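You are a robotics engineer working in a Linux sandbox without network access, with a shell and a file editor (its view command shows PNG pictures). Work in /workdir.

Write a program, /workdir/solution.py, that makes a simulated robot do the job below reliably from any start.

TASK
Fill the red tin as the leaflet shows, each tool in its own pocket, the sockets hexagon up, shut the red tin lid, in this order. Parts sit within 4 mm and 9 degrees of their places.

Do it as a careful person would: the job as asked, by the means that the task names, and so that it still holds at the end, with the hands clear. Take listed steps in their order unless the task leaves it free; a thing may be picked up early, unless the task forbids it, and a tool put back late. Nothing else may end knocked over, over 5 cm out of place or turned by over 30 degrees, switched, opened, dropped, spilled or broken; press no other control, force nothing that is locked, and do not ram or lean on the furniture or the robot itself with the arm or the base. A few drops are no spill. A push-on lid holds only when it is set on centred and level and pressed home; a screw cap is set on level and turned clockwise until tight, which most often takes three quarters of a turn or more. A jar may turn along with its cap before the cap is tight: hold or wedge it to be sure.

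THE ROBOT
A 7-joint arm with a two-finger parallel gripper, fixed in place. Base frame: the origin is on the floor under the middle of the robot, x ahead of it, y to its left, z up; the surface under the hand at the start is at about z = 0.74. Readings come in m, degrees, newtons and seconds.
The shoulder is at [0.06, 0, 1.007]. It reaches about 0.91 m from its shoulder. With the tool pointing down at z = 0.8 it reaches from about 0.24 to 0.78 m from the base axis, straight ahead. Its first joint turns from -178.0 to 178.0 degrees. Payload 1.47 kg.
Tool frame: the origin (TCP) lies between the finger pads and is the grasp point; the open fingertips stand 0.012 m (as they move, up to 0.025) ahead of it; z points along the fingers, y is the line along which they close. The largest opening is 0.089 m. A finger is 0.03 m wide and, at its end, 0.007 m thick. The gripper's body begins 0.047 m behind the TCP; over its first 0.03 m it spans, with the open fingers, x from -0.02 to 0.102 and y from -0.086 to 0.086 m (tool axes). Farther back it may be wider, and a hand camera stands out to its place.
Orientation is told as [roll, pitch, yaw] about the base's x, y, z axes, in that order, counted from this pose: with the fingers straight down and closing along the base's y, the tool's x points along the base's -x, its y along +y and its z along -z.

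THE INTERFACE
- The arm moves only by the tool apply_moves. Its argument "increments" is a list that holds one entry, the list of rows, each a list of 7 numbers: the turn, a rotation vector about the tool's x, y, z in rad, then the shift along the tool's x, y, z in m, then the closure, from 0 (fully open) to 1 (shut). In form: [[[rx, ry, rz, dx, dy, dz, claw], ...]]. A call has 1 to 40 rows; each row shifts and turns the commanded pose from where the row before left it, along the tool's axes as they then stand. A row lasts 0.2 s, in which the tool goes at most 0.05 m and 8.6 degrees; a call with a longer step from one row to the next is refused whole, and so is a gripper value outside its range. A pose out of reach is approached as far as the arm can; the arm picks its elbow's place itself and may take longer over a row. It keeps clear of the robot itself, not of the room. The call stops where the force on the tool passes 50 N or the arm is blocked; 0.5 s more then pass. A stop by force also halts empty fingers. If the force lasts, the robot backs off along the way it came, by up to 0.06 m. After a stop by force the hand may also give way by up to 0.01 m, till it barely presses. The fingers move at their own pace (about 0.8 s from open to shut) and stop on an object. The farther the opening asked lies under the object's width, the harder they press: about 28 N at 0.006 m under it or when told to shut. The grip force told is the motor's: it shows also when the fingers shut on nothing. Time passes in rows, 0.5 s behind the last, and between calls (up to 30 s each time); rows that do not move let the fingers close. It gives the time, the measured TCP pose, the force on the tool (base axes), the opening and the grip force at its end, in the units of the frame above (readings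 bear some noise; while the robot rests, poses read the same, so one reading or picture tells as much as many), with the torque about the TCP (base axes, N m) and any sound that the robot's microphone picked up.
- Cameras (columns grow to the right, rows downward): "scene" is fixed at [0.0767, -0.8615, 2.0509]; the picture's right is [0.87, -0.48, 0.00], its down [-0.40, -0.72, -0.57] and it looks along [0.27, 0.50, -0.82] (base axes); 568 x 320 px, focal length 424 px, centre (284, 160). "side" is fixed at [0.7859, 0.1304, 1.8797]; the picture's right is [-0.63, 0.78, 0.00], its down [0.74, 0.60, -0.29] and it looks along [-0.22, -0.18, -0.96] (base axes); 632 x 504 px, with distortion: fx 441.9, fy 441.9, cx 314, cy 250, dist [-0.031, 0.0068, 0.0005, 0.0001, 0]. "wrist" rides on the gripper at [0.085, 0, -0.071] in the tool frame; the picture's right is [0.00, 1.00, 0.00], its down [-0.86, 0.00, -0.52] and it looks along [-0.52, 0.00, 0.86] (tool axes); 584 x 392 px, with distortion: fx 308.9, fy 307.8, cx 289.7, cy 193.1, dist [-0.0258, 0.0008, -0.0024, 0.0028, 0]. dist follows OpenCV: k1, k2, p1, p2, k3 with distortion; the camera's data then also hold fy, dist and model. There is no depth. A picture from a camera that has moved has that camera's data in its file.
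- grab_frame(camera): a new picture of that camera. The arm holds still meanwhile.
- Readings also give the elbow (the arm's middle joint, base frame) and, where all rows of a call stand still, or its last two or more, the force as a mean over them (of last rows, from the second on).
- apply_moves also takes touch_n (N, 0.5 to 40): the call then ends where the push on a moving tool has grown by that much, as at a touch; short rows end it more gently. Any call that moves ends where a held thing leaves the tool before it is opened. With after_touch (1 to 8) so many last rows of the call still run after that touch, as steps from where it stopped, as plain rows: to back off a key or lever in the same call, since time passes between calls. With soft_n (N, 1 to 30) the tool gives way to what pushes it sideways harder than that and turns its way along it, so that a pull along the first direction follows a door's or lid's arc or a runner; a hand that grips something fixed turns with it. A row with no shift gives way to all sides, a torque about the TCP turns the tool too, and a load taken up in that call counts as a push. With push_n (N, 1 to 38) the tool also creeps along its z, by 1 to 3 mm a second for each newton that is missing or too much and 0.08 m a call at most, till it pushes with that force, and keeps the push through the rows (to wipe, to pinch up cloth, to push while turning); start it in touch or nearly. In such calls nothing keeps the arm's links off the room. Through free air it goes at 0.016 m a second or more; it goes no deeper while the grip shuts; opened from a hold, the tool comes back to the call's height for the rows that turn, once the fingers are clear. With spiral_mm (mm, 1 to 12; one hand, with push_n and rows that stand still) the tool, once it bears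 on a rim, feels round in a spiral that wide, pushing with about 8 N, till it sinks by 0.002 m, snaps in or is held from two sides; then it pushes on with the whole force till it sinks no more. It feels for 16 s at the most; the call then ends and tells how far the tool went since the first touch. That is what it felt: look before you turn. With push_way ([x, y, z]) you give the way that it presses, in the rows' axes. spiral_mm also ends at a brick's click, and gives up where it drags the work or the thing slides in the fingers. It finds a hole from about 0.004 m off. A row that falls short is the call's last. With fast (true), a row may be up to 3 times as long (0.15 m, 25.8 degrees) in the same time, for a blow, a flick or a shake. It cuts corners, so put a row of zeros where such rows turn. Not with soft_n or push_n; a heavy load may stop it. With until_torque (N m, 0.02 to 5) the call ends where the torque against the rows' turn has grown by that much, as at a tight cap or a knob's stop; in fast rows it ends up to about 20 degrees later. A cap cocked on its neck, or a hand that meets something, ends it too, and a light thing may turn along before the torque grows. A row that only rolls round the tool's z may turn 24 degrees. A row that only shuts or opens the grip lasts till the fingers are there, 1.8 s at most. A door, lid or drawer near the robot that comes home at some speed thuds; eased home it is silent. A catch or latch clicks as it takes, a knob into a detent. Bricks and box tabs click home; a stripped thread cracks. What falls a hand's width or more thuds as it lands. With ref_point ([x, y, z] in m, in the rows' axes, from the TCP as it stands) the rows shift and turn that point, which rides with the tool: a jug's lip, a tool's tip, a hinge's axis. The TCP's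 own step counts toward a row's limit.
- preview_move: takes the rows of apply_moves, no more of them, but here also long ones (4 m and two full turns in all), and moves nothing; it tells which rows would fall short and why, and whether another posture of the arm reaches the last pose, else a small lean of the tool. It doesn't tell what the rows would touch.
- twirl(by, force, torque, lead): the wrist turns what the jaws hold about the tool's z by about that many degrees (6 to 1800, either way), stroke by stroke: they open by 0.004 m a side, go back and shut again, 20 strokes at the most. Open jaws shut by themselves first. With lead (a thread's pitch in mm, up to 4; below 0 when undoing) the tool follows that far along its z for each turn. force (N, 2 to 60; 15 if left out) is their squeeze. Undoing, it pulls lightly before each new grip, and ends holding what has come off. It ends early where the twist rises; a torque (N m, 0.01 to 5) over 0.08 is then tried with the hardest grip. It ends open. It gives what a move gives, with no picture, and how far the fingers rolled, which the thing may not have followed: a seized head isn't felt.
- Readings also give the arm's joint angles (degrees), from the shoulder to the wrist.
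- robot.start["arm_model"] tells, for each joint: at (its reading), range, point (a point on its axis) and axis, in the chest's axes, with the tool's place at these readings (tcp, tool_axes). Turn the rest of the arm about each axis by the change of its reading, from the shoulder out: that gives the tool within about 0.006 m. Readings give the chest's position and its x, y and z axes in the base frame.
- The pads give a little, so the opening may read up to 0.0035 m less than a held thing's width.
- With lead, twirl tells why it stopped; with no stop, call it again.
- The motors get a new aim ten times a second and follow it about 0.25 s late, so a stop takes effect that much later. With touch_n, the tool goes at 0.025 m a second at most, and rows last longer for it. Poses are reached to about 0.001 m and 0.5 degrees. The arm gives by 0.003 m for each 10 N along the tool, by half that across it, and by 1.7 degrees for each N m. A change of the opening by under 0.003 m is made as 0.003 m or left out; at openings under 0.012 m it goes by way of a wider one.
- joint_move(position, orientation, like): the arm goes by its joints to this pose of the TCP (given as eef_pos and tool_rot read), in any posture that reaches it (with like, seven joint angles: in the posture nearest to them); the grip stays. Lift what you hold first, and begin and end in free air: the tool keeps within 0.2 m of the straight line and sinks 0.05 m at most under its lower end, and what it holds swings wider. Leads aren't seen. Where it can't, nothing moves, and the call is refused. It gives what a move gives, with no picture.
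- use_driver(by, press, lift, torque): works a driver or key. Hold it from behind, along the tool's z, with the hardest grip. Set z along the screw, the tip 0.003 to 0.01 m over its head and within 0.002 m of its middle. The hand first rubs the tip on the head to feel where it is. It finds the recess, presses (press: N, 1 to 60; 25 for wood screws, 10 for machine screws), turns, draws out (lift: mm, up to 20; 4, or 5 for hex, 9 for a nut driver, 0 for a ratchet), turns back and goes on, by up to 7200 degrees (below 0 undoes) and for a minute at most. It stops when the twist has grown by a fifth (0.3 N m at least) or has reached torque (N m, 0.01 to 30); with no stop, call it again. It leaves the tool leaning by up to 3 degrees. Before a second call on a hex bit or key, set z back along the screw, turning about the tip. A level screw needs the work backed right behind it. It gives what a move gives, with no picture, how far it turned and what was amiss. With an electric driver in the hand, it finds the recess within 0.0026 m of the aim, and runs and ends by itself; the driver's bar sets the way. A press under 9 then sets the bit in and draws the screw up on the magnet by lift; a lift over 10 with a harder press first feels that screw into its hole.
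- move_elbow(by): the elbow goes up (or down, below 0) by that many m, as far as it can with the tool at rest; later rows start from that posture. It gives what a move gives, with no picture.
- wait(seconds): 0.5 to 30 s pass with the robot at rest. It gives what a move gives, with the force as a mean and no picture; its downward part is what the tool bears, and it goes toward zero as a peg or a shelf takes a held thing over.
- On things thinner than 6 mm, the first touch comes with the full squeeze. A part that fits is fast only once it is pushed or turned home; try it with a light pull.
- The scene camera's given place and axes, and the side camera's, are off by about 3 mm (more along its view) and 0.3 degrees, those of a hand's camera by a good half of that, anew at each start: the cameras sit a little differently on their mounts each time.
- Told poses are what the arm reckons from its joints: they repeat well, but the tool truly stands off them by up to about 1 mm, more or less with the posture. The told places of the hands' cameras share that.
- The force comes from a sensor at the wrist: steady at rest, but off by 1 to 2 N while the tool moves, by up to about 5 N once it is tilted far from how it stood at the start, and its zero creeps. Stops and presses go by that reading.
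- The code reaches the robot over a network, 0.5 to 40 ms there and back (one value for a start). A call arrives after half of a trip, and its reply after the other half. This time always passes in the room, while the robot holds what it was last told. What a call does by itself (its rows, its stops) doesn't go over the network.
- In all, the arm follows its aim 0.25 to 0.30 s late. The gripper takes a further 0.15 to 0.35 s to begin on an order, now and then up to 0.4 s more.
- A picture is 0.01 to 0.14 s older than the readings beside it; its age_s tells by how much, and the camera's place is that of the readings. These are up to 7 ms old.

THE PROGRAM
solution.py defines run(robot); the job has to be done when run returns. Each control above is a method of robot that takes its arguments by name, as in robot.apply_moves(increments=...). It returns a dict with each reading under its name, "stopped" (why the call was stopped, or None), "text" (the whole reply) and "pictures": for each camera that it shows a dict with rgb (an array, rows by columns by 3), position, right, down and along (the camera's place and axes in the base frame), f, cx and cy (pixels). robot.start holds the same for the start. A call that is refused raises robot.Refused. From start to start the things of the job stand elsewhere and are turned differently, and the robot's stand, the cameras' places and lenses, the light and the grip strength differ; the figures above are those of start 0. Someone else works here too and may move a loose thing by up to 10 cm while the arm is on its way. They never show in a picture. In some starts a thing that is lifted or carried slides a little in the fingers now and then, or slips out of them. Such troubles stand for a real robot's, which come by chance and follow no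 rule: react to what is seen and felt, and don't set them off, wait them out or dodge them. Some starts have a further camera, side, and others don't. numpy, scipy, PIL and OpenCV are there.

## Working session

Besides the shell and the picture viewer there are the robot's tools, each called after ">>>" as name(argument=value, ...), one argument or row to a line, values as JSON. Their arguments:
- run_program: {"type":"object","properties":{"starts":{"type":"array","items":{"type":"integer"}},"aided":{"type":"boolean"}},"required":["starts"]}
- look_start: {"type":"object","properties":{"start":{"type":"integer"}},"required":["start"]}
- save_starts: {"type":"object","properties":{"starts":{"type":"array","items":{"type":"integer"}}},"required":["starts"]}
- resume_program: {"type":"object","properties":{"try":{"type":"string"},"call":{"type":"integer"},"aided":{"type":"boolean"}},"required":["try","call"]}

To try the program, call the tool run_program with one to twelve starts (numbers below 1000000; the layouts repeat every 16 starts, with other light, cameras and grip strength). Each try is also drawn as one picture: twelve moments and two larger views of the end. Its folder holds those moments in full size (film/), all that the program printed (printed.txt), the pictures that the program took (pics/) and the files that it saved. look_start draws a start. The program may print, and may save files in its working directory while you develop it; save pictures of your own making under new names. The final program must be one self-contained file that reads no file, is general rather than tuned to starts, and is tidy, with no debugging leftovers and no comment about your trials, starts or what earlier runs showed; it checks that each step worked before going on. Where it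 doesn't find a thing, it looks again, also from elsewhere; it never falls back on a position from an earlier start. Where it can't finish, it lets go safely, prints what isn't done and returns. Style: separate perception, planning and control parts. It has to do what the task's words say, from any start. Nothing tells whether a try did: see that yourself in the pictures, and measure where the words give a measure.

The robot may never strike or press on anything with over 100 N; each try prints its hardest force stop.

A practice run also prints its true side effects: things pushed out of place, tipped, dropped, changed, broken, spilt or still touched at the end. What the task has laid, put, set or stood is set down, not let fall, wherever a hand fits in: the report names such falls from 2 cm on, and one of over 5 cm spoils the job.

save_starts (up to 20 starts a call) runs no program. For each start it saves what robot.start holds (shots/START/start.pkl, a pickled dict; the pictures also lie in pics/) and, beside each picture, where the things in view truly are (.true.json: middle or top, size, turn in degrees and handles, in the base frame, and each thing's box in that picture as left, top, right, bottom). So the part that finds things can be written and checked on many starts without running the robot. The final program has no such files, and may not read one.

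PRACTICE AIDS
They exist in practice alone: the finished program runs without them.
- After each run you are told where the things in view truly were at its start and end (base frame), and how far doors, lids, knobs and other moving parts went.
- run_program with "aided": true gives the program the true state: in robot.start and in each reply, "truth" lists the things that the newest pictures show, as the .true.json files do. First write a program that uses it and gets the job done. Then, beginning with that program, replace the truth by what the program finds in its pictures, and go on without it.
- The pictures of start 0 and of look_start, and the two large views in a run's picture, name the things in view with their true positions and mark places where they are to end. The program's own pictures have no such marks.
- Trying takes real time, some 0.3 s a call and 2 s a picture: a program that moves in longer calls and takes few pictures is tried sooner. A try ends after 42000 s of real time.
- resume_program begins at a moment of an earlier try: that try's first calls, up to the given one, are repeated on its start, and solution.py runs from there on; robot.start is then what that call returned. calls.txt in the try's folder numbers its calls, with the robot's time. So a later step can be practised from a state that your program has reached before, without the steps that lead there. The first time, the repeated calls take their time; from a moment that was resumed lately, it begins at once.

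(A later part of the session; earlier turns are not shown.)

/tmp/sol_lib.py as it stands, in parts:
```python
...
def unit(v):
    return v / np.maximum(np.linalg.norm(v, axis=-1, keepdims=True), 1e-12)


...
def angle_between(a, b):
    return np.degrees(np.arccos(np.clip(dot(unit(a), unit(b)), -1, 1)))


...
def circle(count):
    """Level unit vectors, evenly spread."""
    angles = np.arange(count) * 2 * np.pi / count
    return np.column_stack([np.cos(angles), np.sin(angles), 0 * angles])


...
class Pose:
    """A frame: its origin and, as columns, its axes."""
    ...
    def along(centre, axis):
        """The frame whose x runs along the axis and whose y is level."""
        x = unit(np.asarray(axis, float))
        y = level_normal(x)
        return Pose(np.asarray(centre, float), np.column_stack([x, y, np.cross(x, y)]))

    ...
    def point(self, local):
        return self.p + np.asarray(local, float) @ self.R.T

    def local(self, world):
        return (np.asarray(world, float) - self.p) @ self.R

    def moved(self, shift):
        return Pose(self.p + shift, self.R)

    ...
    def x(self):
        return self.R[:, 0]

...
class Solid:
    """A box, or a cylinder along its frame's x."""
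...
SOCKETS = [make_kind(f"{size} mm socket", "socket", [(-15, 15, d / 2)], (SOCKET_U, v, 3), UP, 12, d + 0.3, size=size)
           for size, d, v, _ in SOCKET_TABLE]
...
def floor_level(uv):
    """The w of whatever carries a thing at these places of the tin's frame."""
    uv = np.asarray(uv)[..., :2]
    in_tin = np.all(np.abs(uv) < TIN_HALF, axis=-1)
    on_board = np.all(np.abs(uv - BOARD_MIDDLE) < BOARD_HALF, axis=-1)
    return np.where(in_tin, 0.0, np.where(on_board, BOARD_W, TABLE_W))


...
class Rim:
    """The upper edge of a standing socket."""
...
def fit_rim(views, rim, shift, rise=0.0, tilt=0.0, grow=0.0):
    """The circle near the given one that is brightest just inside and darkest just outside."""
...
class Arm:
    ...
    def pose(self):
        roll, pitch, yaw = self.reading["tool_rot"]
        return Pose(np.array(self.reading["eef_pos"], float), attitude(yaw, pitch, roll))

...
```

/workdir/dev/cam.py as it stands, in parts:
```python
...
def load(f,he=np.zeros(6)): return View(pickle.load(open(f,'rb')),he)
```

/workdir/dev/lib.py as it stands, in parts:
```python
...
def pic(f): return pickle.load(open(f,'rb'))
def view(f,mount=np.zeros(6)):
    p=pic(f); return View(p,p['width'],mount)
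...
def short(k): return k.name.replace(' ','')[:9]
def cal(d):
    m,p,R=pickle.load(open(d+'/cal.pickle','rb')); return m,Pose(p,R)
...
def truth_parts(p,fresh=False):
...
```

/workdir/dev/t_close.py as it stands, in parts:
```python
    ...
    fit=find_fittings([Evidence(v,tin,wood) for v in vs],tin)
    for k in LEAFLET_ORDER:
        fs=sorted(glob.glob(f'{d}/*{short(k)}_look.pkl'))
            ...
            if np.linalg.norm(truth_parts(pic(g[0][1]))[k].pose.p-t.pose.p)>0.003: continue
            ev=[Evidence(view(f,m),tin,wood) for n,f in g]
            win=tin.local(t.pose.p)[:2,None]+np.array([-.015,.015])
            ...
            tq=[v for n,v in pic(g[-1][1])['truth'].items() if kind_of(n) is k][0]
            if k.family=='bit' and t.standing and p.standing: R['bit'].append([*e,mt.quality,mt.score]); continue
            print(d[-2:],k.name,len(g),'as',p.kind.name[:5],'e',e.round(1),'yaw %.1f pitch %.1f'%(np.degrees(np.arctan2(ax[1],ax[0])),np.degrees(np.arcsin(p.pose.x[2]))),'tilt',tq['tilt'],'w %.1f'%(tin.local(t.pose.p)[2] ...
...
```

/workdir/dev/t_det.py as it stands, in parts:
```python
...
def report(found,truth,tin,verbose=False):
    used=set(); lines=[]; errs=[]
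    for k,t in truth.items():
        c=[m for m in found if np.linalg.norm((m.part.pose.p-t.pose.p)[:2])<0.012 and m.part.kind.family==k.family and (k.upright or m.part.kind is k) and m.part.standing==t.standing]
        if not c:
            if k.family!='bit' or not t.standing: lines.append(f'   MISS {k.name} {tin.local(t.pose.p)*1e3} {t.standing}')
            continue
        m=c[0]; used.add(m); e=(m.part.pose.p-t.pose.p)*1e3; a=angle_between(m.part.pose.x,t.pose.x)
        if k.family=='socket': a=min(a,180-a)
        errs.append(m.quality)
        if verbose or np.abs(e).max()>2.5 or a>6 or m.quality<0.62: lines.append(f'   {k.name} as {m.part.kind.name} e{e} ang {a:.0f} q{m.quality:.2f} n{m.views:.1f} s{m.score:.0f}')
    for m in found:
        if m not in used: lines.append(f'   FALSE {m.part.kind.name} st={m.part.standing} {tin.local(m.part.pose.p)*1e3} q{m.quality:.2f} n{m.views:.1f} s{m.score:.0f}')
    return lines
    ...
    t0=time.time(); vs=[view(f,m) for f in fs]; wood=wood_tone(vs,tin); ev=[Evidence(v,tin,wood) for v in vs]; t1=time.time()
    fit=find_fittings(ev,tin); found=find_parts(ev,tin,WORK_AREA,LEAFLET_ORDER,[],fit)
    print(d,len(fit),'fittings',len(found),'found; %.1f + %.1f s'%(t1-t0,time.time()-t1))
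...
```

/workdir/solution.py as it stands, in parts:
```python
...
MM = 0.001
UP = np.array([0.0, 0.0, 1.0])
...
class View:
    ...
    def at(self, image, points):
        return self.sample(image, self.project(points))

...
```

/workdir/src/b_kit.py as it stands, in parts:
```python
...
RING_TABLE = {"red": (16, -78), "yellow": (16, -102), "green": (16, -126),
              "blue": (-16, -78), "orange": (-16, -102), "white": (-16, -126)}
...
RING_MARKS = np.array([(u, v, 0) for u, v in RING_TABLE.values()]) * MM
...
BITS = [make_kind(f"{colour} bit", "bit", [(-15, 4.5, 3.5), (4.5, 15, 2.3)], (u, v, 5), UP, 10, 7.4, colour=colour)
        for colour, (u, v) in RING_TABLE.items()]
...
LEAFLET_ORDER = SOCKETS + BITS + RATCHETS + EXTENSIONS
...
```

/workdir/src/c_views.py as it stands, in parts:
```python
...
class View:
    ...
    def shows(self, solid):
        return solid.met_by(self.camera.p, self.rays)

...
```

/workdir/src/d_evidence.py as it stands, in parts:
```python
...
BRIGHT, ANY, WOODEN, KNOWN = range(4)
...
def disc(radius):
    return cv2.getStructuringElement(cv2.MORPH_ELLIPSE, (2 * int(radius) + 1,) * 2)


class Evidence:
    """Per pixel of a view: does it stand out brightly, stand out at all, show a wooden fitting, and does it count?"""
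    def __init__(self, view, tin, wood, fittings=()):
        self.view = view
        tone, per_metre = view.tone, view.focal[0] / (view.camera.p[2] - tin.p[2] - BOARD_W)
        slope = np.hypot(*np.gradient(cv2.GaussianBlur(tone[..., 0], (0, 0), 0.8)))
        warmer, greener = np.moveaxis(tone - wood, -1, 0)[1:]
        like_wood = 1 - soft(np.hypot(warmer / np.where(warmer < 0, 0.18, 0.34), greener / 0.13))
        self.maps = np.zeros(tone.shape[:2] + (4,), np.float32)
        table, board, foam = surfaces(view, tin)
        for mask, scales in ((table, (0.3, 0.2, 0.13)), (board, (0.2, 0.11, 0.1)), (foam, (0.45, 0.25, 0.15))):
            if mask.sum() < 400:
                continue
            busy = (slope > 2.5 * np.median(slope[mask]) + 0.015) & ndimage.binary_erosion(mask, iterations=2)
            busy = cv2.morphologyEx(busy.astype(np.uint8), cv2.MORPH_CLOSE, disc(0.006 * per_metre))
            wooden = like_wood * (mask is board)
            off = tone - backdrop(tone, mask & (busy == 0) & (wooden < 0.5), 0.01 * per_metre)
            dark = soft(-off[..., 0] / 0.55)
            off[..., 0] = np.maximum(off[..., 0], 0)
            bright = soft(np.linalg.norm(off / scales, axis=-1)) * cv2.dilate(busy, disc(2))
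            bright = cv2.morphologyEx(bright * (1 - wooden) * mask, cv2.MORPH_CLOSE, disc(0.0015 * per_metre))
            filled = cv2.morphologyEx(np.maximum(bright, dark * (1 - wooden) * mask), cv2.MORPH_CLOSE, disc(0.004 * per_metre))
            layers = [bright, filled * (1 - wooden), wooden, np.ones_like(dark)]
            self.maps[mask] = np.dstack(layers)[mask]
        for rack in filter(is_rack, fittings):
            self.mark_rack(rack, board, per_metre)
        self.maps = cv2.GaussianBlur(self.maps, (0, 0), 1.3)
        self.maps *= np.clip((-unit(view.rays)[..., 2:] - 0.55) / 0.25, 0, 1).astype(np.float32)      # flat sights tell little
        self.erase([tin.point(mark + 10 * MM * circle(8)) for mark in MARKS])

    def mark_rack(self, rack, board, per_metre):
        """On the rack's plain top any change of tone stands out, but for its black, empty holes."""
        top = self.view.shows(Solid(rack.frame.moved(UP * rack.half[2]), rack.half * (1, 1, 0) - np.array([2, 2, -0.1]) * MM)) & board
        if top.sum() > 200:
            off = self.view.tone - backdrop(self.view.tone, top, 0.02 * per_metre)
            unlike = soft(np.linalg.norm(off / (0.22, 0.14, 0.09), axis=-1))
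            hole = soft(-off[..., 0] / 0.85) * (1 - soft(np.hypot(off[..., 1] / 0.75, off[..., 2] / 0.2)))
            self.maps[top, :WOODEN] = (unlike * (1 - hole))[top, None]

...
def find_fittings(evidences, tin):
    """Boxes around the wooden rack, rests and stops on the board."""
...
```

View /workdir/view/m.png

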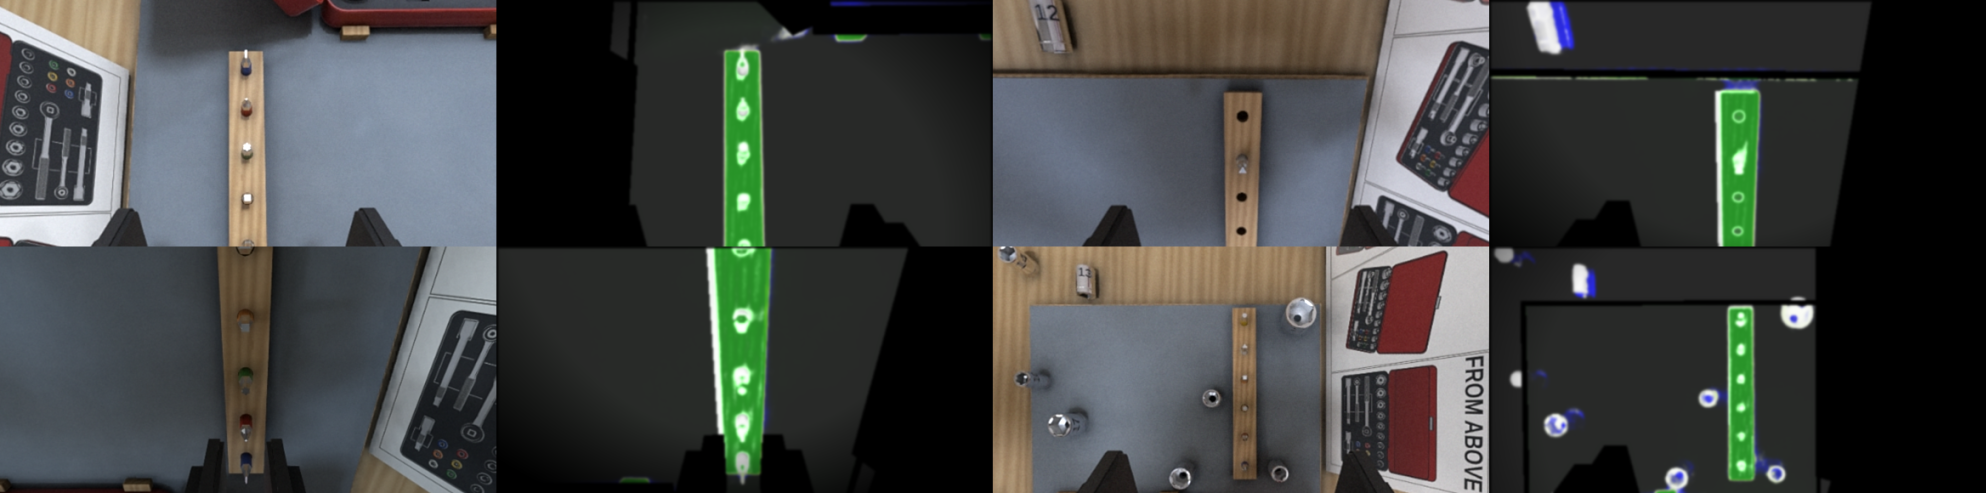

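```bash
cd /workdir && python3 - <<'E'
s=open('src/d_evidence.py').read()
old=s[s.index("        top = self.view.shows(Solid(rack.frame"):s.index("        if top.sum() > 200:")]
s=s.replace(old,'''        wooden = cv2.morphologyEx((self.maps[..., WOODEN] > 0.5).astype(np.uint8), cv2.MORPH_CLOSE, disc(0.008 * per_metre))
        top = self.view.shows(Solid(rack.frame.moved(UP * rack.half[2]), rack.half * (1, 1, 0.01) - (2 * MM, 2 * MM, 0) * np.ones(3)))
        top &= cv2.erode(wooden, disc(0.0015 * per_metre + 1)) > 0
''').replace("self.mark_rack(rack, board, per_metre)","self.mark_rack(rack, per_metre)").replace("def mark_rack(self, rack, board, per_metre)","def mark_rack(self, rack, per_metre)")
s=s.replace("rack.half * (1, 1, 0.01) - (2 * MM, 2 * MM, 0) * np.ones(3)","np.r_[rack.half[:2] - 2 * MM, 0.1 * MM]")
open('src/d_evidence.py','w').write(s)
s=open('dev/t_det.py').read()
s=s.replace("fit=find_fittings(ev,tin); found","fit=find_fittings(ev,tin); ev=[Evidence(v,tin,wood,fit) for v in vs]; found").replace("if k.family!='bit' or not t.standing: ","")
open('dev/t_det.py','w').write(s)
s=open('dev/t_close.py').read()
s=s.replace("Evidence(view(f,m),tin,wood) for n,f","Evidence(view(f,m),tin,wood,fit) for n,f").replace("for k in LEAFLET_ORDER:","for k in BITS:")
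s=s.replace("R['bit'].append([*e,mt.quality,mt.score]); continue","R['bit'].append([*e,mt.quality,mt.score]); C.append((d[-2:],k.colour,[e.view for e in ev],p)); continue").replace("R=coll","C=[];R=coll")
s+='''
def shank(views,p):
    out=[]
    for v in views:
        to=p.pose.local(v.camera.p)*(0,1,1); to=unit(to); side=np.cross(to,(1,0,0))
        pts=[(a*MM,0,0)+3.2*MM*(np.cos(b)*to+np.sin(b)*side) for a in np.linspace(-2.5,2.5,5) for b in (-.5,-.25,0,.25,.5)]
        out.append(v.at(v.tone,p.pose.point(pts)))
    return np.median(np.concatenate(out),0)
for run in sorted({c[0] for c in C}):
    d=glob.glob('runs/01[234]*'+run)[0]; m,tin=cal(d); vs=[view(f,m) for f in sorted(glob.glob(d+'/*_cal.pkl'))[:3]]
    ring={c:np.median(np.concatenate([v.at(v.tone,tin.point(mk+6*MM*circle(16))) for v in vs]),0) for c,mk in zip(RING_TABLE,RING_MARKS)}
    print(run,'bit ',' '.join(c[1][:3]+str(shank(c[2],c[3])-ring['white']) for c in C if c[0]==run))
    print(run,'ring',' '.join(c[:3]+str(r-ring['white']) for c,r in ring.items()))
'''
open('dev/t_close.py','w').write(s)
E
python3 dev/t_close.py > /tmp/a.txt & python3 dev/t_det.py runs/014_* | grep -v "ratchet\|extension"; wait; cat /tmp/a.txt
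```

```text
runs/014_start44 10 fittings 19 found; 5.1 + 12.6 s
   19 mm socket as 19 mm socket e[-3.28  1.27 -4.85] ang 25 q0.83 n2.0 s444
runs/014_start45 10 fittings 19 found; 4.9 + 12.5 s
   10 mm socket as 12 mm socket e[ 0.07  1.51 -1.52] ang 0 q0.62 n2.3 s111
runs/014_start46 10 fittings 19 found; 4.7 + 12.8 s
runs/014_start47 10 fittings 19 found; 4.6 + 12.5 s
runs/014_start48 12 fittings 19 found; 4.7 + 12.7 s
runs/014_start49 12 fittings 19 found; 4.6 + 12.1 s
   MISS blue bit [136.63 184.57  -0.62] True
   FALSE red bit st=False [141.75 183.79  -7.84] q0.61 n1.2 s33
runs/014_start50 10 fittings 19 found; 4.5 + 12.0 s
   10 mm socket as 12 mm socket e[-0.09 -0.32 -0.12] ang 0 q0.56 n1.5 s52
runs/014_start51 10 fittings 19 found; 4.7 + 12.3 s
   10 mm socket as 12 mm socket e[ 0.49 -0.08 -0.02] ang 0 q0.61 n2.2 s106
40 yellow bit 2 as red b e [ 0.9  1.7 -6.2] yaw 130.6 pitch -40.6 tilt 0 w 0.7 q 0.62
40 green bit 2 as red b e [ 0.5  1.3 -5.6] yaw 134.2 pitch -44.2 tilt 0 w 0.7 q 0.65
40 blue bit 2 as red b e [ 0.2 -2.8 -7. ] yaw -126.8 pitch -36.8 tilt 0 w 0.7 q 0.67
41 yellow bit 2 as red b e [ 0.6  2.3 -4.7] yaw 129.8 pitch -39.7 tilt 0 w -1.0 q 0.65
41 green bit 2 as red b e [-0.1  3.1 -4.6] yaw 130.7 pitch -40.7 tilt 0 w -1.0 q 0.63
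41 blue bit 2 as red b e [ 0.  -3.2 -6.2] yaw -123.2 pitch -33.2 tilt 0 w -1.0 q 0.72
41 orange bit 2 as red b e [ 1.   2.8 -5. ] yaw 128.8 pitch -38.1 tilt 0 w -1.0 q 0.63
41 white bit 2 as red b e [ 0.1  4.2 -5.8] yaw 124.4 pitch -34.4 tilt 0 w -1.0 q 0.62
42 green bit 2 as red b e [-0.   2.1 -5. ] yaw 133.0 pitch -43.0 tilt 0 w -0.2 q 0.63
42 blue bit 2 as red b e [-0.1 -2.4 -6.2] yaw -126.6 pitch -36.6 tilt 0 w -0.2 q 0.69
42 white bit 2 as red b e [ 0.5  3.4 -6.4] yaw 125.3 pitch -35.3 tilt 0 w -0.2 q 0.59
43 yellow bit 2 as red b e [ 0.3  1.9 -5.5] yaw 133.8 pitch -43.7 tilt 0 w 0.6 q 0.60
43 green bit 2 as red b e [ 0.4  2.6 -6.1] yaw 131.0 pitch -41.0 tilt 0 w 0.6 q 0.65
43 blue bit 2 as red b e [ 0.2 -3.1 -8.2] yaw -121.4 pitch -31.4 tilt 0 w 0.6 q 0.69
43 orange bit 2 as red b e [ 0.9  3.  -6.5] yaw 129.2 pitch -38.8 tilt 0 w 0.6 q 0.57
43 white bit 2 as red b e [ 0.7  2.6 -6.6] yaw 128.1 pitch -38.1 tilt 0 w 0.6 q 0.65
44 yellow bit 2 as red b e [ 0.1  4.2 -7. ] yaw 126.1 pitch -36.1 tilt 0 w 0.5 q 0.58
44 green bit 2 as red b e [ 0.   2.9 -6.3] yaw 129.8 pitch -39.7 tilt 0 w 0.5 q 0.58
44 blue bit 2 as red b e [-0.1 -3.5 -7.4] yaw -124.7 pitch -34.7 tilt 0 w 0.5 q 0.69
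44 white bit 2 as red b e [-0.2 -2.6 -6. ] yaw -130.6 pitch -40.6 tilt 0 w 0.5 q 0.55
45 green bit 2 as red b e [ 0.2  2.5 -5.8] yaw 136.1 pitch -46.0 tilt 0 w 1.2 q 0.67
45 blue bit 2 as red b e [ 0.4 -2.2 -7.6] yaw -126.7 pitch -36.6 tilt 0 w 1.2 q 0.63
45 blue bit 4 as red b e [ 0.2 -0.8 -1.5] yaw -0.9 pitch -0.1 tilt 90 w -12.8 q 0.95
45 white bit 2 as red b e [ 0.1 -0.4 -5.4] yaw -138.1 pitch -47.8 tilt 0 w 1.2 q 0.62
46 yellow bit 2 as red b e [ 1.   2.8 -7.6] yaw 125.6 pitch -35.5 tilt 0 w 1.1 q 0.61
46 green bit 2 as red b e [ 0.3  1.6 -6.8] yaw 130.1 pitch -40.1 tilt 0 w 1.1 q 0.61
46 blue bit 2 as red b e [ 0.1 -3.5 -8. ] yaw -124.4 pitch -34.4 tilt 0 w 1.1 q 0.64
46 orange bit 2 as red b e [ 1.2  3.5 -8.3] yaw 123.4 pitch -33.1 tilt 0 w 1.1 q 0.56
46 white bit 2 as red b e [ 0.7  2.4 -7.5] yaw 126.3 pitch -36.3 tilt 0 w 1.1 q 0.61
47 green bit 2 as red b e [-0.1  3.2 -5.4] yaw 131.4 pitch -41.4 tilt 0 w -0.1 q 0.62
47 blue bit 2 as red b e [-0.2 -3.  -7.5] yaw -121.7 pitch -31.7 tilt 0 w -0.1 q 0.70
47 white bit 2 as red b e [ 0.3  4.7 -6.8] yaw 123.9 pitch -33.9 tilt 0 w -0.1 q 0.60
48 yellow bit 2 as red b e [ 0.1  2.3 -5.1] yaw 129.7 pitch -39.7 tilt 0 w -0.5 q 0.62
48 green bit 2 as red b e [ 0.1  2.  -4.3] yaw 134.6 pitch -44.6 tilt 0 w -0.5 q 0.65
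48 blue bit 2 as red b e [-0.  -2.6 -5.9] yaw -126.6 pitch -36.6 tilt 0 w -0.5 q 0.64
48 orange bit 2 as red b e [ 0.6  3.5 -6.1] yaw 125.8 pitch -35.6 tilt 0 w -0.5 q 0.55
48 white bit 2 as red b e [ 0.3  3.2 -6.1] yaw 124.9 pitch -34.9 tilt 0 w -0.5 q 0.61
49 green bit 2 as red b e [ 0.3  3.3 -5.4] yaw 128.6 pitch -38.6 tilt 0 w -0.6 q 0.62
49 blue bit 2 as red b e [ 0.1 -3.9 -6.8] yaw -122.4 pitch -32.4 tilt 0 w -0.6 q 0.70
49 white bit 2 as red b e [ 0.4  3.6 -5.9] yaw 125.8 pitch -35.8 tilt 0 w -0.6 q 0.58
50 yellow bit 2 as red b e [ 0.8  1.7 -5. ] yaw 132.2 pitch -42.1 tilt 0 w -0.2 q 0.62
50 green bit 2 as red b e [ 0.   2.4 -5.1] yaw 132.2 pitch -42.1 tilt 0 w -0.2 q 0.62
50 blue bit 2 as red b e [ 0.7 -4.6 -8.5] yaw -116.6 pitch -26.6 tilt 0 w -0.2 q 0.69
50 white bit 2 as red b e [ 1.7  3.3 -6.4] yaw 125.4 pitch -34.9 tilt 0 w -0.2 q 0.62
51 green bit 2 as red b e [ 0.6  1.9 -4.3] yaw 135.5 pitch -45.4 tilt 0 w -0.3 q 0.65
51 blue bit 2 as red b e [ 0.1 -2.7 -6.5] yaw -124.8 pitch -34.8 tilt 0 w -0.3 q 0.66
51 white bit 2 as red b e [ 0.9  2.3 -4.9] yaw 132.1 pitch -42.0 tilt 0 w -0.3 q 0.65
25 [-0.02  0.1  -0.4   0.75 24.5 ] [0.23 0.59 0.64 0.12 8.7 ] [-0.44 -1.03 -1.52  0.61 14.43] [ 0.38  1.27  0.7   0.92 36.74]
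40 bit  red[-1.56  1.06 -0.2 ] ora[-1.43  1.32  0.11]
40 ring red[-0.81  0.91 -0.44] yel[-0.41  1.13  0.38] gre[-0.74 -0.11  0.56] blu[-0.74 -0.85 -0.11] ora[-0.55  1.08  0.04] whi[0. 0. 0.]
41 bit  red[-1.34  1.   -0.2 ]
41 ring red[-0.7   0.81 -0.42] yel[-0.28  1.02  0.36] gre[-0.61 -0.16  0.55] blu[-0.67 -0.87 -0.11] ora[-0.47  0.99  0.03] whi[0. 0. 0.]
42 bit  red[-1.37  1.04 -0.23] yel[-1.12  1.4   0.46] ora[-1.13  1.3   0.1 ]
42 ring red[-0.68  0.85 -0.43] yel[-0.28  1.08  0.38] gre[-0.6  -0.15  0.56] blu[-0.64 -0.87 -0.11] ora[-0.46  1.04  0.03] whi[0. 0. 0.]
43 bit  red[-1.52  1.09 -0.21]
43 ring red[-0.86  0.88 -0.43] yel[-0.42  1.11  0.39] gre[-0.77 -0.14  0.56] blu[-0.77 -0.87 -0.1 ] ora[-0.54  1.06  0.03] whi[0. 0. 0.]
44 bit  red[-1.56  1.09 -0.25] ora[-1.38  1.33  0.12]
44 ring red[-0.71  0.84 -0.43] yel[-0.38  1.07  0.37] gre[-0.74 -0.15  0.54] blu[-0.72 -0.88 -0.11] ora[-0.47  1.04  0.01] whi[0. 0. 0.]
45 bit  red[-1.49  1.11 -0.24] yel[-1.3   1.32  0.41] ora[-1.35  1.32  0.11]
45 ring red[-0.83  0.87 -0.45] yel[-0.4   1.09  0.39] gre[-0.74 -0.18  0.58] blu[-0.74 -0.93 -0.11] ora[-0.55  1.05  0.03] whi[0. 0. 0.]
46 bit  red[-1.48  1.07 -0.22]
46 ring red[-0.8   0.84 -0.43] yel[-0.34  1.05  0.37] gre[-0.67 -0.16  0.55] blu[-0.73 -0.87 -0.1 ] ora[-0.51  1.01  0.04] whi[0. 0. 0.]
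47 bit  red[-1.58  1.14 -0.25] yel[-1.29  1.34  0.45] ora[-1.45  1.31  0.11]
47 ring red[-0.82  0.89 -0.45] yel[-0.41  1.13  0.41] gre[-0.75 -0.18  0.58] blu[-0.72 -0.93 -0.1 ] ora[-0.55  1.07  0.03] whi[0. 0. 0.]
48 bit  red[-1.39  1.05 -0.21]
48 ring red[-0.81  0.85 -0.44] yel[-0.37  1.08  0.38] gre[-0.68 -0.16  0.56] blu[-0.74 -0.9  -0.11] ora[-0.53  1.05  0.03] whi[0. 0. 0.]
49 bit  red[-1.48  1.15 -0.21] yel[-1.29  1.45  0.46] ora[-1.32  1.4   0.11]
49 ring red[-0.75  0.87 -0.44] yel[-0.33  1.1   0.38] gre[-0.66 -0.14  0.56] blu[-0.7  -0.86 -0.11] ora[-0.5   1.06  0.03] whi[0. 0. 0.]
50 bit  red[-1.5   1.12 -0.26] ora[-1.39  1.33  0.1 ]
50 ring red[-0.83  0.83 -0.44] yel[-0.37  1.03  0.36] gre[-0.7  -0.17  0.54] blu[-0.74 -0.88 -0.11] ora[-0.53  0.99  0.02] whi[0. 0. 0.]
51 bit  red[-1.5   1.1  -0.22] yel[-1.33  1.4   0.43] ora[-1.35  1.36  0.11]
51 ring red[-0.77  0.88 -0.44] yel[-0.37  1.07  0.38] gre[-0.71 -0.12  0.54] blu[-0.71 -0.85 -0.11] ora[-0.52  1.01  0.04] whi[0. 0. 0.]
```

```bash
cd /workdir && cat > dev/t_ridge.py <<'E'
from lib import *
rho,data=pickle.load(open('/tmp/prof.pkl','rb'))
N={10:13.5,11:14.5,12:15.55,13:16.6,14:18.0,15:19.2,17:21.55,19:24.1,22:27.8}
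def ridge(x):
    g=x['rgb'].mean(2); g=g[x['free'][:,np.abs(rho-x['R']).argmin()]>0.5]
    s=max(1.2*x['px'],0.3e-3)/1e-4
    r=-ndimage.gaussian_filter1d(g,s,axis=1,order=2)*s*s
    p=r.mean(0); w=np.abs(rho-(x['R']-0.0011))<0.0013
    i=np.flatnonzero(w)[p[w].argmax()]
    a,b,c=p[i-1:i+2]; rel=r[:,i]/(g[:,i]+30)
    return (rho[i]+1e-4*0.5*(a-c)/(a-2*b+c))*2e3-N[x['size']],rel.mean(),np.percentile(rel,25),np.percentile(rel,10)
D=np.array([ridge(x) for x in data])
for j in (1,2,3):
    o=np.argsort(D[:,j]); print(j,' | '.join('%.3f: sd %.2f mx %.2f'%(np.median(D[c,j]),D[c,0].std(),np.abs(D[c,0]).max()) for c in np.array_split(o,8)))
E
python3 dev/t_ridge.py
```

```text
1 0.042: sd 0.92 mx 3.44 | 0.071: sd 0.46 mx 1.08 | 0.086: sd 0.34 mx 1.25 | 0.105: sd 0.20 mx 0.65 | 0.119: sd 0.12 mx 0.35 | 0.130: sd 0.12 mx 0.34 | 0.145: sd 0.14 mx 0.42 | 0.166: sd 0.13 mx 0.47
2 -0.001: sd 0.93 mx 3.44 | 0.032: sd 0.55 mx 1.42 | 0.057: sd 0.26 mx 0.69 | 0.080: sd 0.15 mx 0.34 | 0.096: sd 0.18 mx 0.65 | 0.107: sd 0.12 mx 0.27 | 0.125: sd 0.13 mx 0.39 | 0.150: sd 0.13 mx 0.47
3 -0.051: sd 0.91 mx 3.44 | -0.011: sd 0.42 mx 1.31 | 0.014: sd 0.47 mx 1.42 | 0.042: sd 0.22 mx 0.69 | 0.067: sd 0.14 mx 0.38 | 0.087: sd 0.12 mx 0.27 | 0.105: sd 0.12 mx 0.39 | 0.130: sd 0.13 mx 0.47
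```

```bash
cd /workdir && cat > dev/t_end.py <<'E'
from lib import *
def unrolled(v,p,r):
    to=unit(p.local(v.camera.p)*(0,1,1)); side=np.cross(to,(1,0,0)); b=np.radians(np.linspace(-55,55,31))
    ring=r*(np.cos(b)[:,None]*to+np.sin(b)[:,None]*side)
    pts=p.point(ring[:,None]+np.outer(np.arange(-13,13.1,0.25)*MM,(1,0,0)))
    return np.log(v.at(v.grey,pts)+25), v.at(v.free,pts).min(), np.sin(np.radians(angle_between(p.x,v.camera.p-p.p)))
A=np.arange(-13,13.1,0.25)
def cues(vs,p,r):
    out=[]
    for v in vs:
        g,free,s=unrolled(v,p,r)
        if free<0.5: continue
        dark=np.clip(ndimage.gaussian_filter1d(np.median(g,1,keepdims=True)-g,1,axis=1),0,.5)
        fine=np.abs(ndimage.gaussian_filter1d(g,2.5,axis=1,order=1))
        line=np.median(np.abs(ndimage.gaussian_filter1d(g,2,axis=1,order=2)),0)
        def w(x,a,b): return x[...,(A>=a)&(A<=b)].mean()-x[...,(A<=-a)&(A>=-b)].mean()
        def l(x,a,b): return np.log((x[...,(A>=a)&(A<=b)].mean()+1e-3)/(x[...,(A<=-a)&(A>=-b)].mean()+1e-3))
        out.append([w(dark,1.5,8.5)*10,l(fine,1.5,7.5),-l(line,8.5,11.5)])
    return np.array(out)
S_=[]
for d in sorted(glob.glob('runs/01[234]*')):
    m,tin=cal(d)
    for k in SOCKETS:
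        groups=[]
        for f in sorted(glob.glob(f'{d}/*{short(k)}_look.pkl')+glob.glob(f'{d}/*{short(k)}_hover.pkl')):
            t=truth_parts(pic(f))[k]
            if groups and np.linalg.norm(groups[-1][0].pose.p-t.pose.p)<0.002: groups[-1][1].append(f)
            else: groups.append((t,[f]))
        for t,fs in groups:
            vs=[view(f,m) for f in fs]
            if not t.standing:
                c=cues(vs,t.pose,k.radius); print(d[-2:],k.size,c.mean(0),'|',c[:,1],c[:,2])
            elif t.pose.x[2]>0.99 and len(fs)>2:
                top=t.pose.p+UP*.015; top[2]=tin.p[2]+floor_level(tin.local(top))+0.03
                r=fit_rim(vs,Rim(top,UP,k.radius-0.0002),.0006)
                c=cues(vs,Pose.along(r.centre-UP*.015,UP),k.radius); S_.append(np.r_[c.mean(0),c[-1]])
print(len(S_)); print(np.percentile(S_,[0,2,10,50,90],axis=0))
E
python3 dev/t_end.py
```

```text
43 13 [0.87 1.3  0.05] | [1.19 0.84 2.12 1.06] [ 0.04  0.25  0.16 -0.24]
45 13 [1.09 1.57 0.15] | [1.63 1.62 1.12 1.89] [ 0.76  0.24 -0.54  0.14]
45 12 [0.81 1.12 0.54] | [1.16 1.2  1.34 0.79] [0.06 0.11 0.96 1.02]
48 13 [1.4  1.46 0.38] | [1.49 1.41 1.86 1.08] [0.33 0.3  0.7  0.2 ]
49 14 [1.01 1.24 0.62] | [1.06 1.23 1.63 1.06] [0.7  0.59 0.73 0.45]
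49 11 [-0.73 -1.14 -0.71] | [-1.23 -1.2  -1.04 -1.1 ] [-0.03 -0.59 -0.85 -1.35]
50 12 [-1.32 -1.41 -0.13] | [-1.2  -1.34 -1.03 -2.06] [-0.   -0.2  -0.26 -0.07]
51 19 [-0.75 -1.09 -0.64] | [-0.59 -1.34 -1.77 -0.64] [-0.9  -0.68 -0.59 -0.42]
98
[[-1.04 -0.04 -0.43 -1.   -0.04 -0.76]
 [-0.6   0.05 -0.39 -0.67  0.08 -0.61]
 [-0.41  0.2  -0.3  -0.21  0.32 -0.52]
 [-0.12  0.39 -0.12  0.3   0.81 -0.2 ]
 [ 0.25  0.63  0.09  0.73  1.21  0.42]]
```

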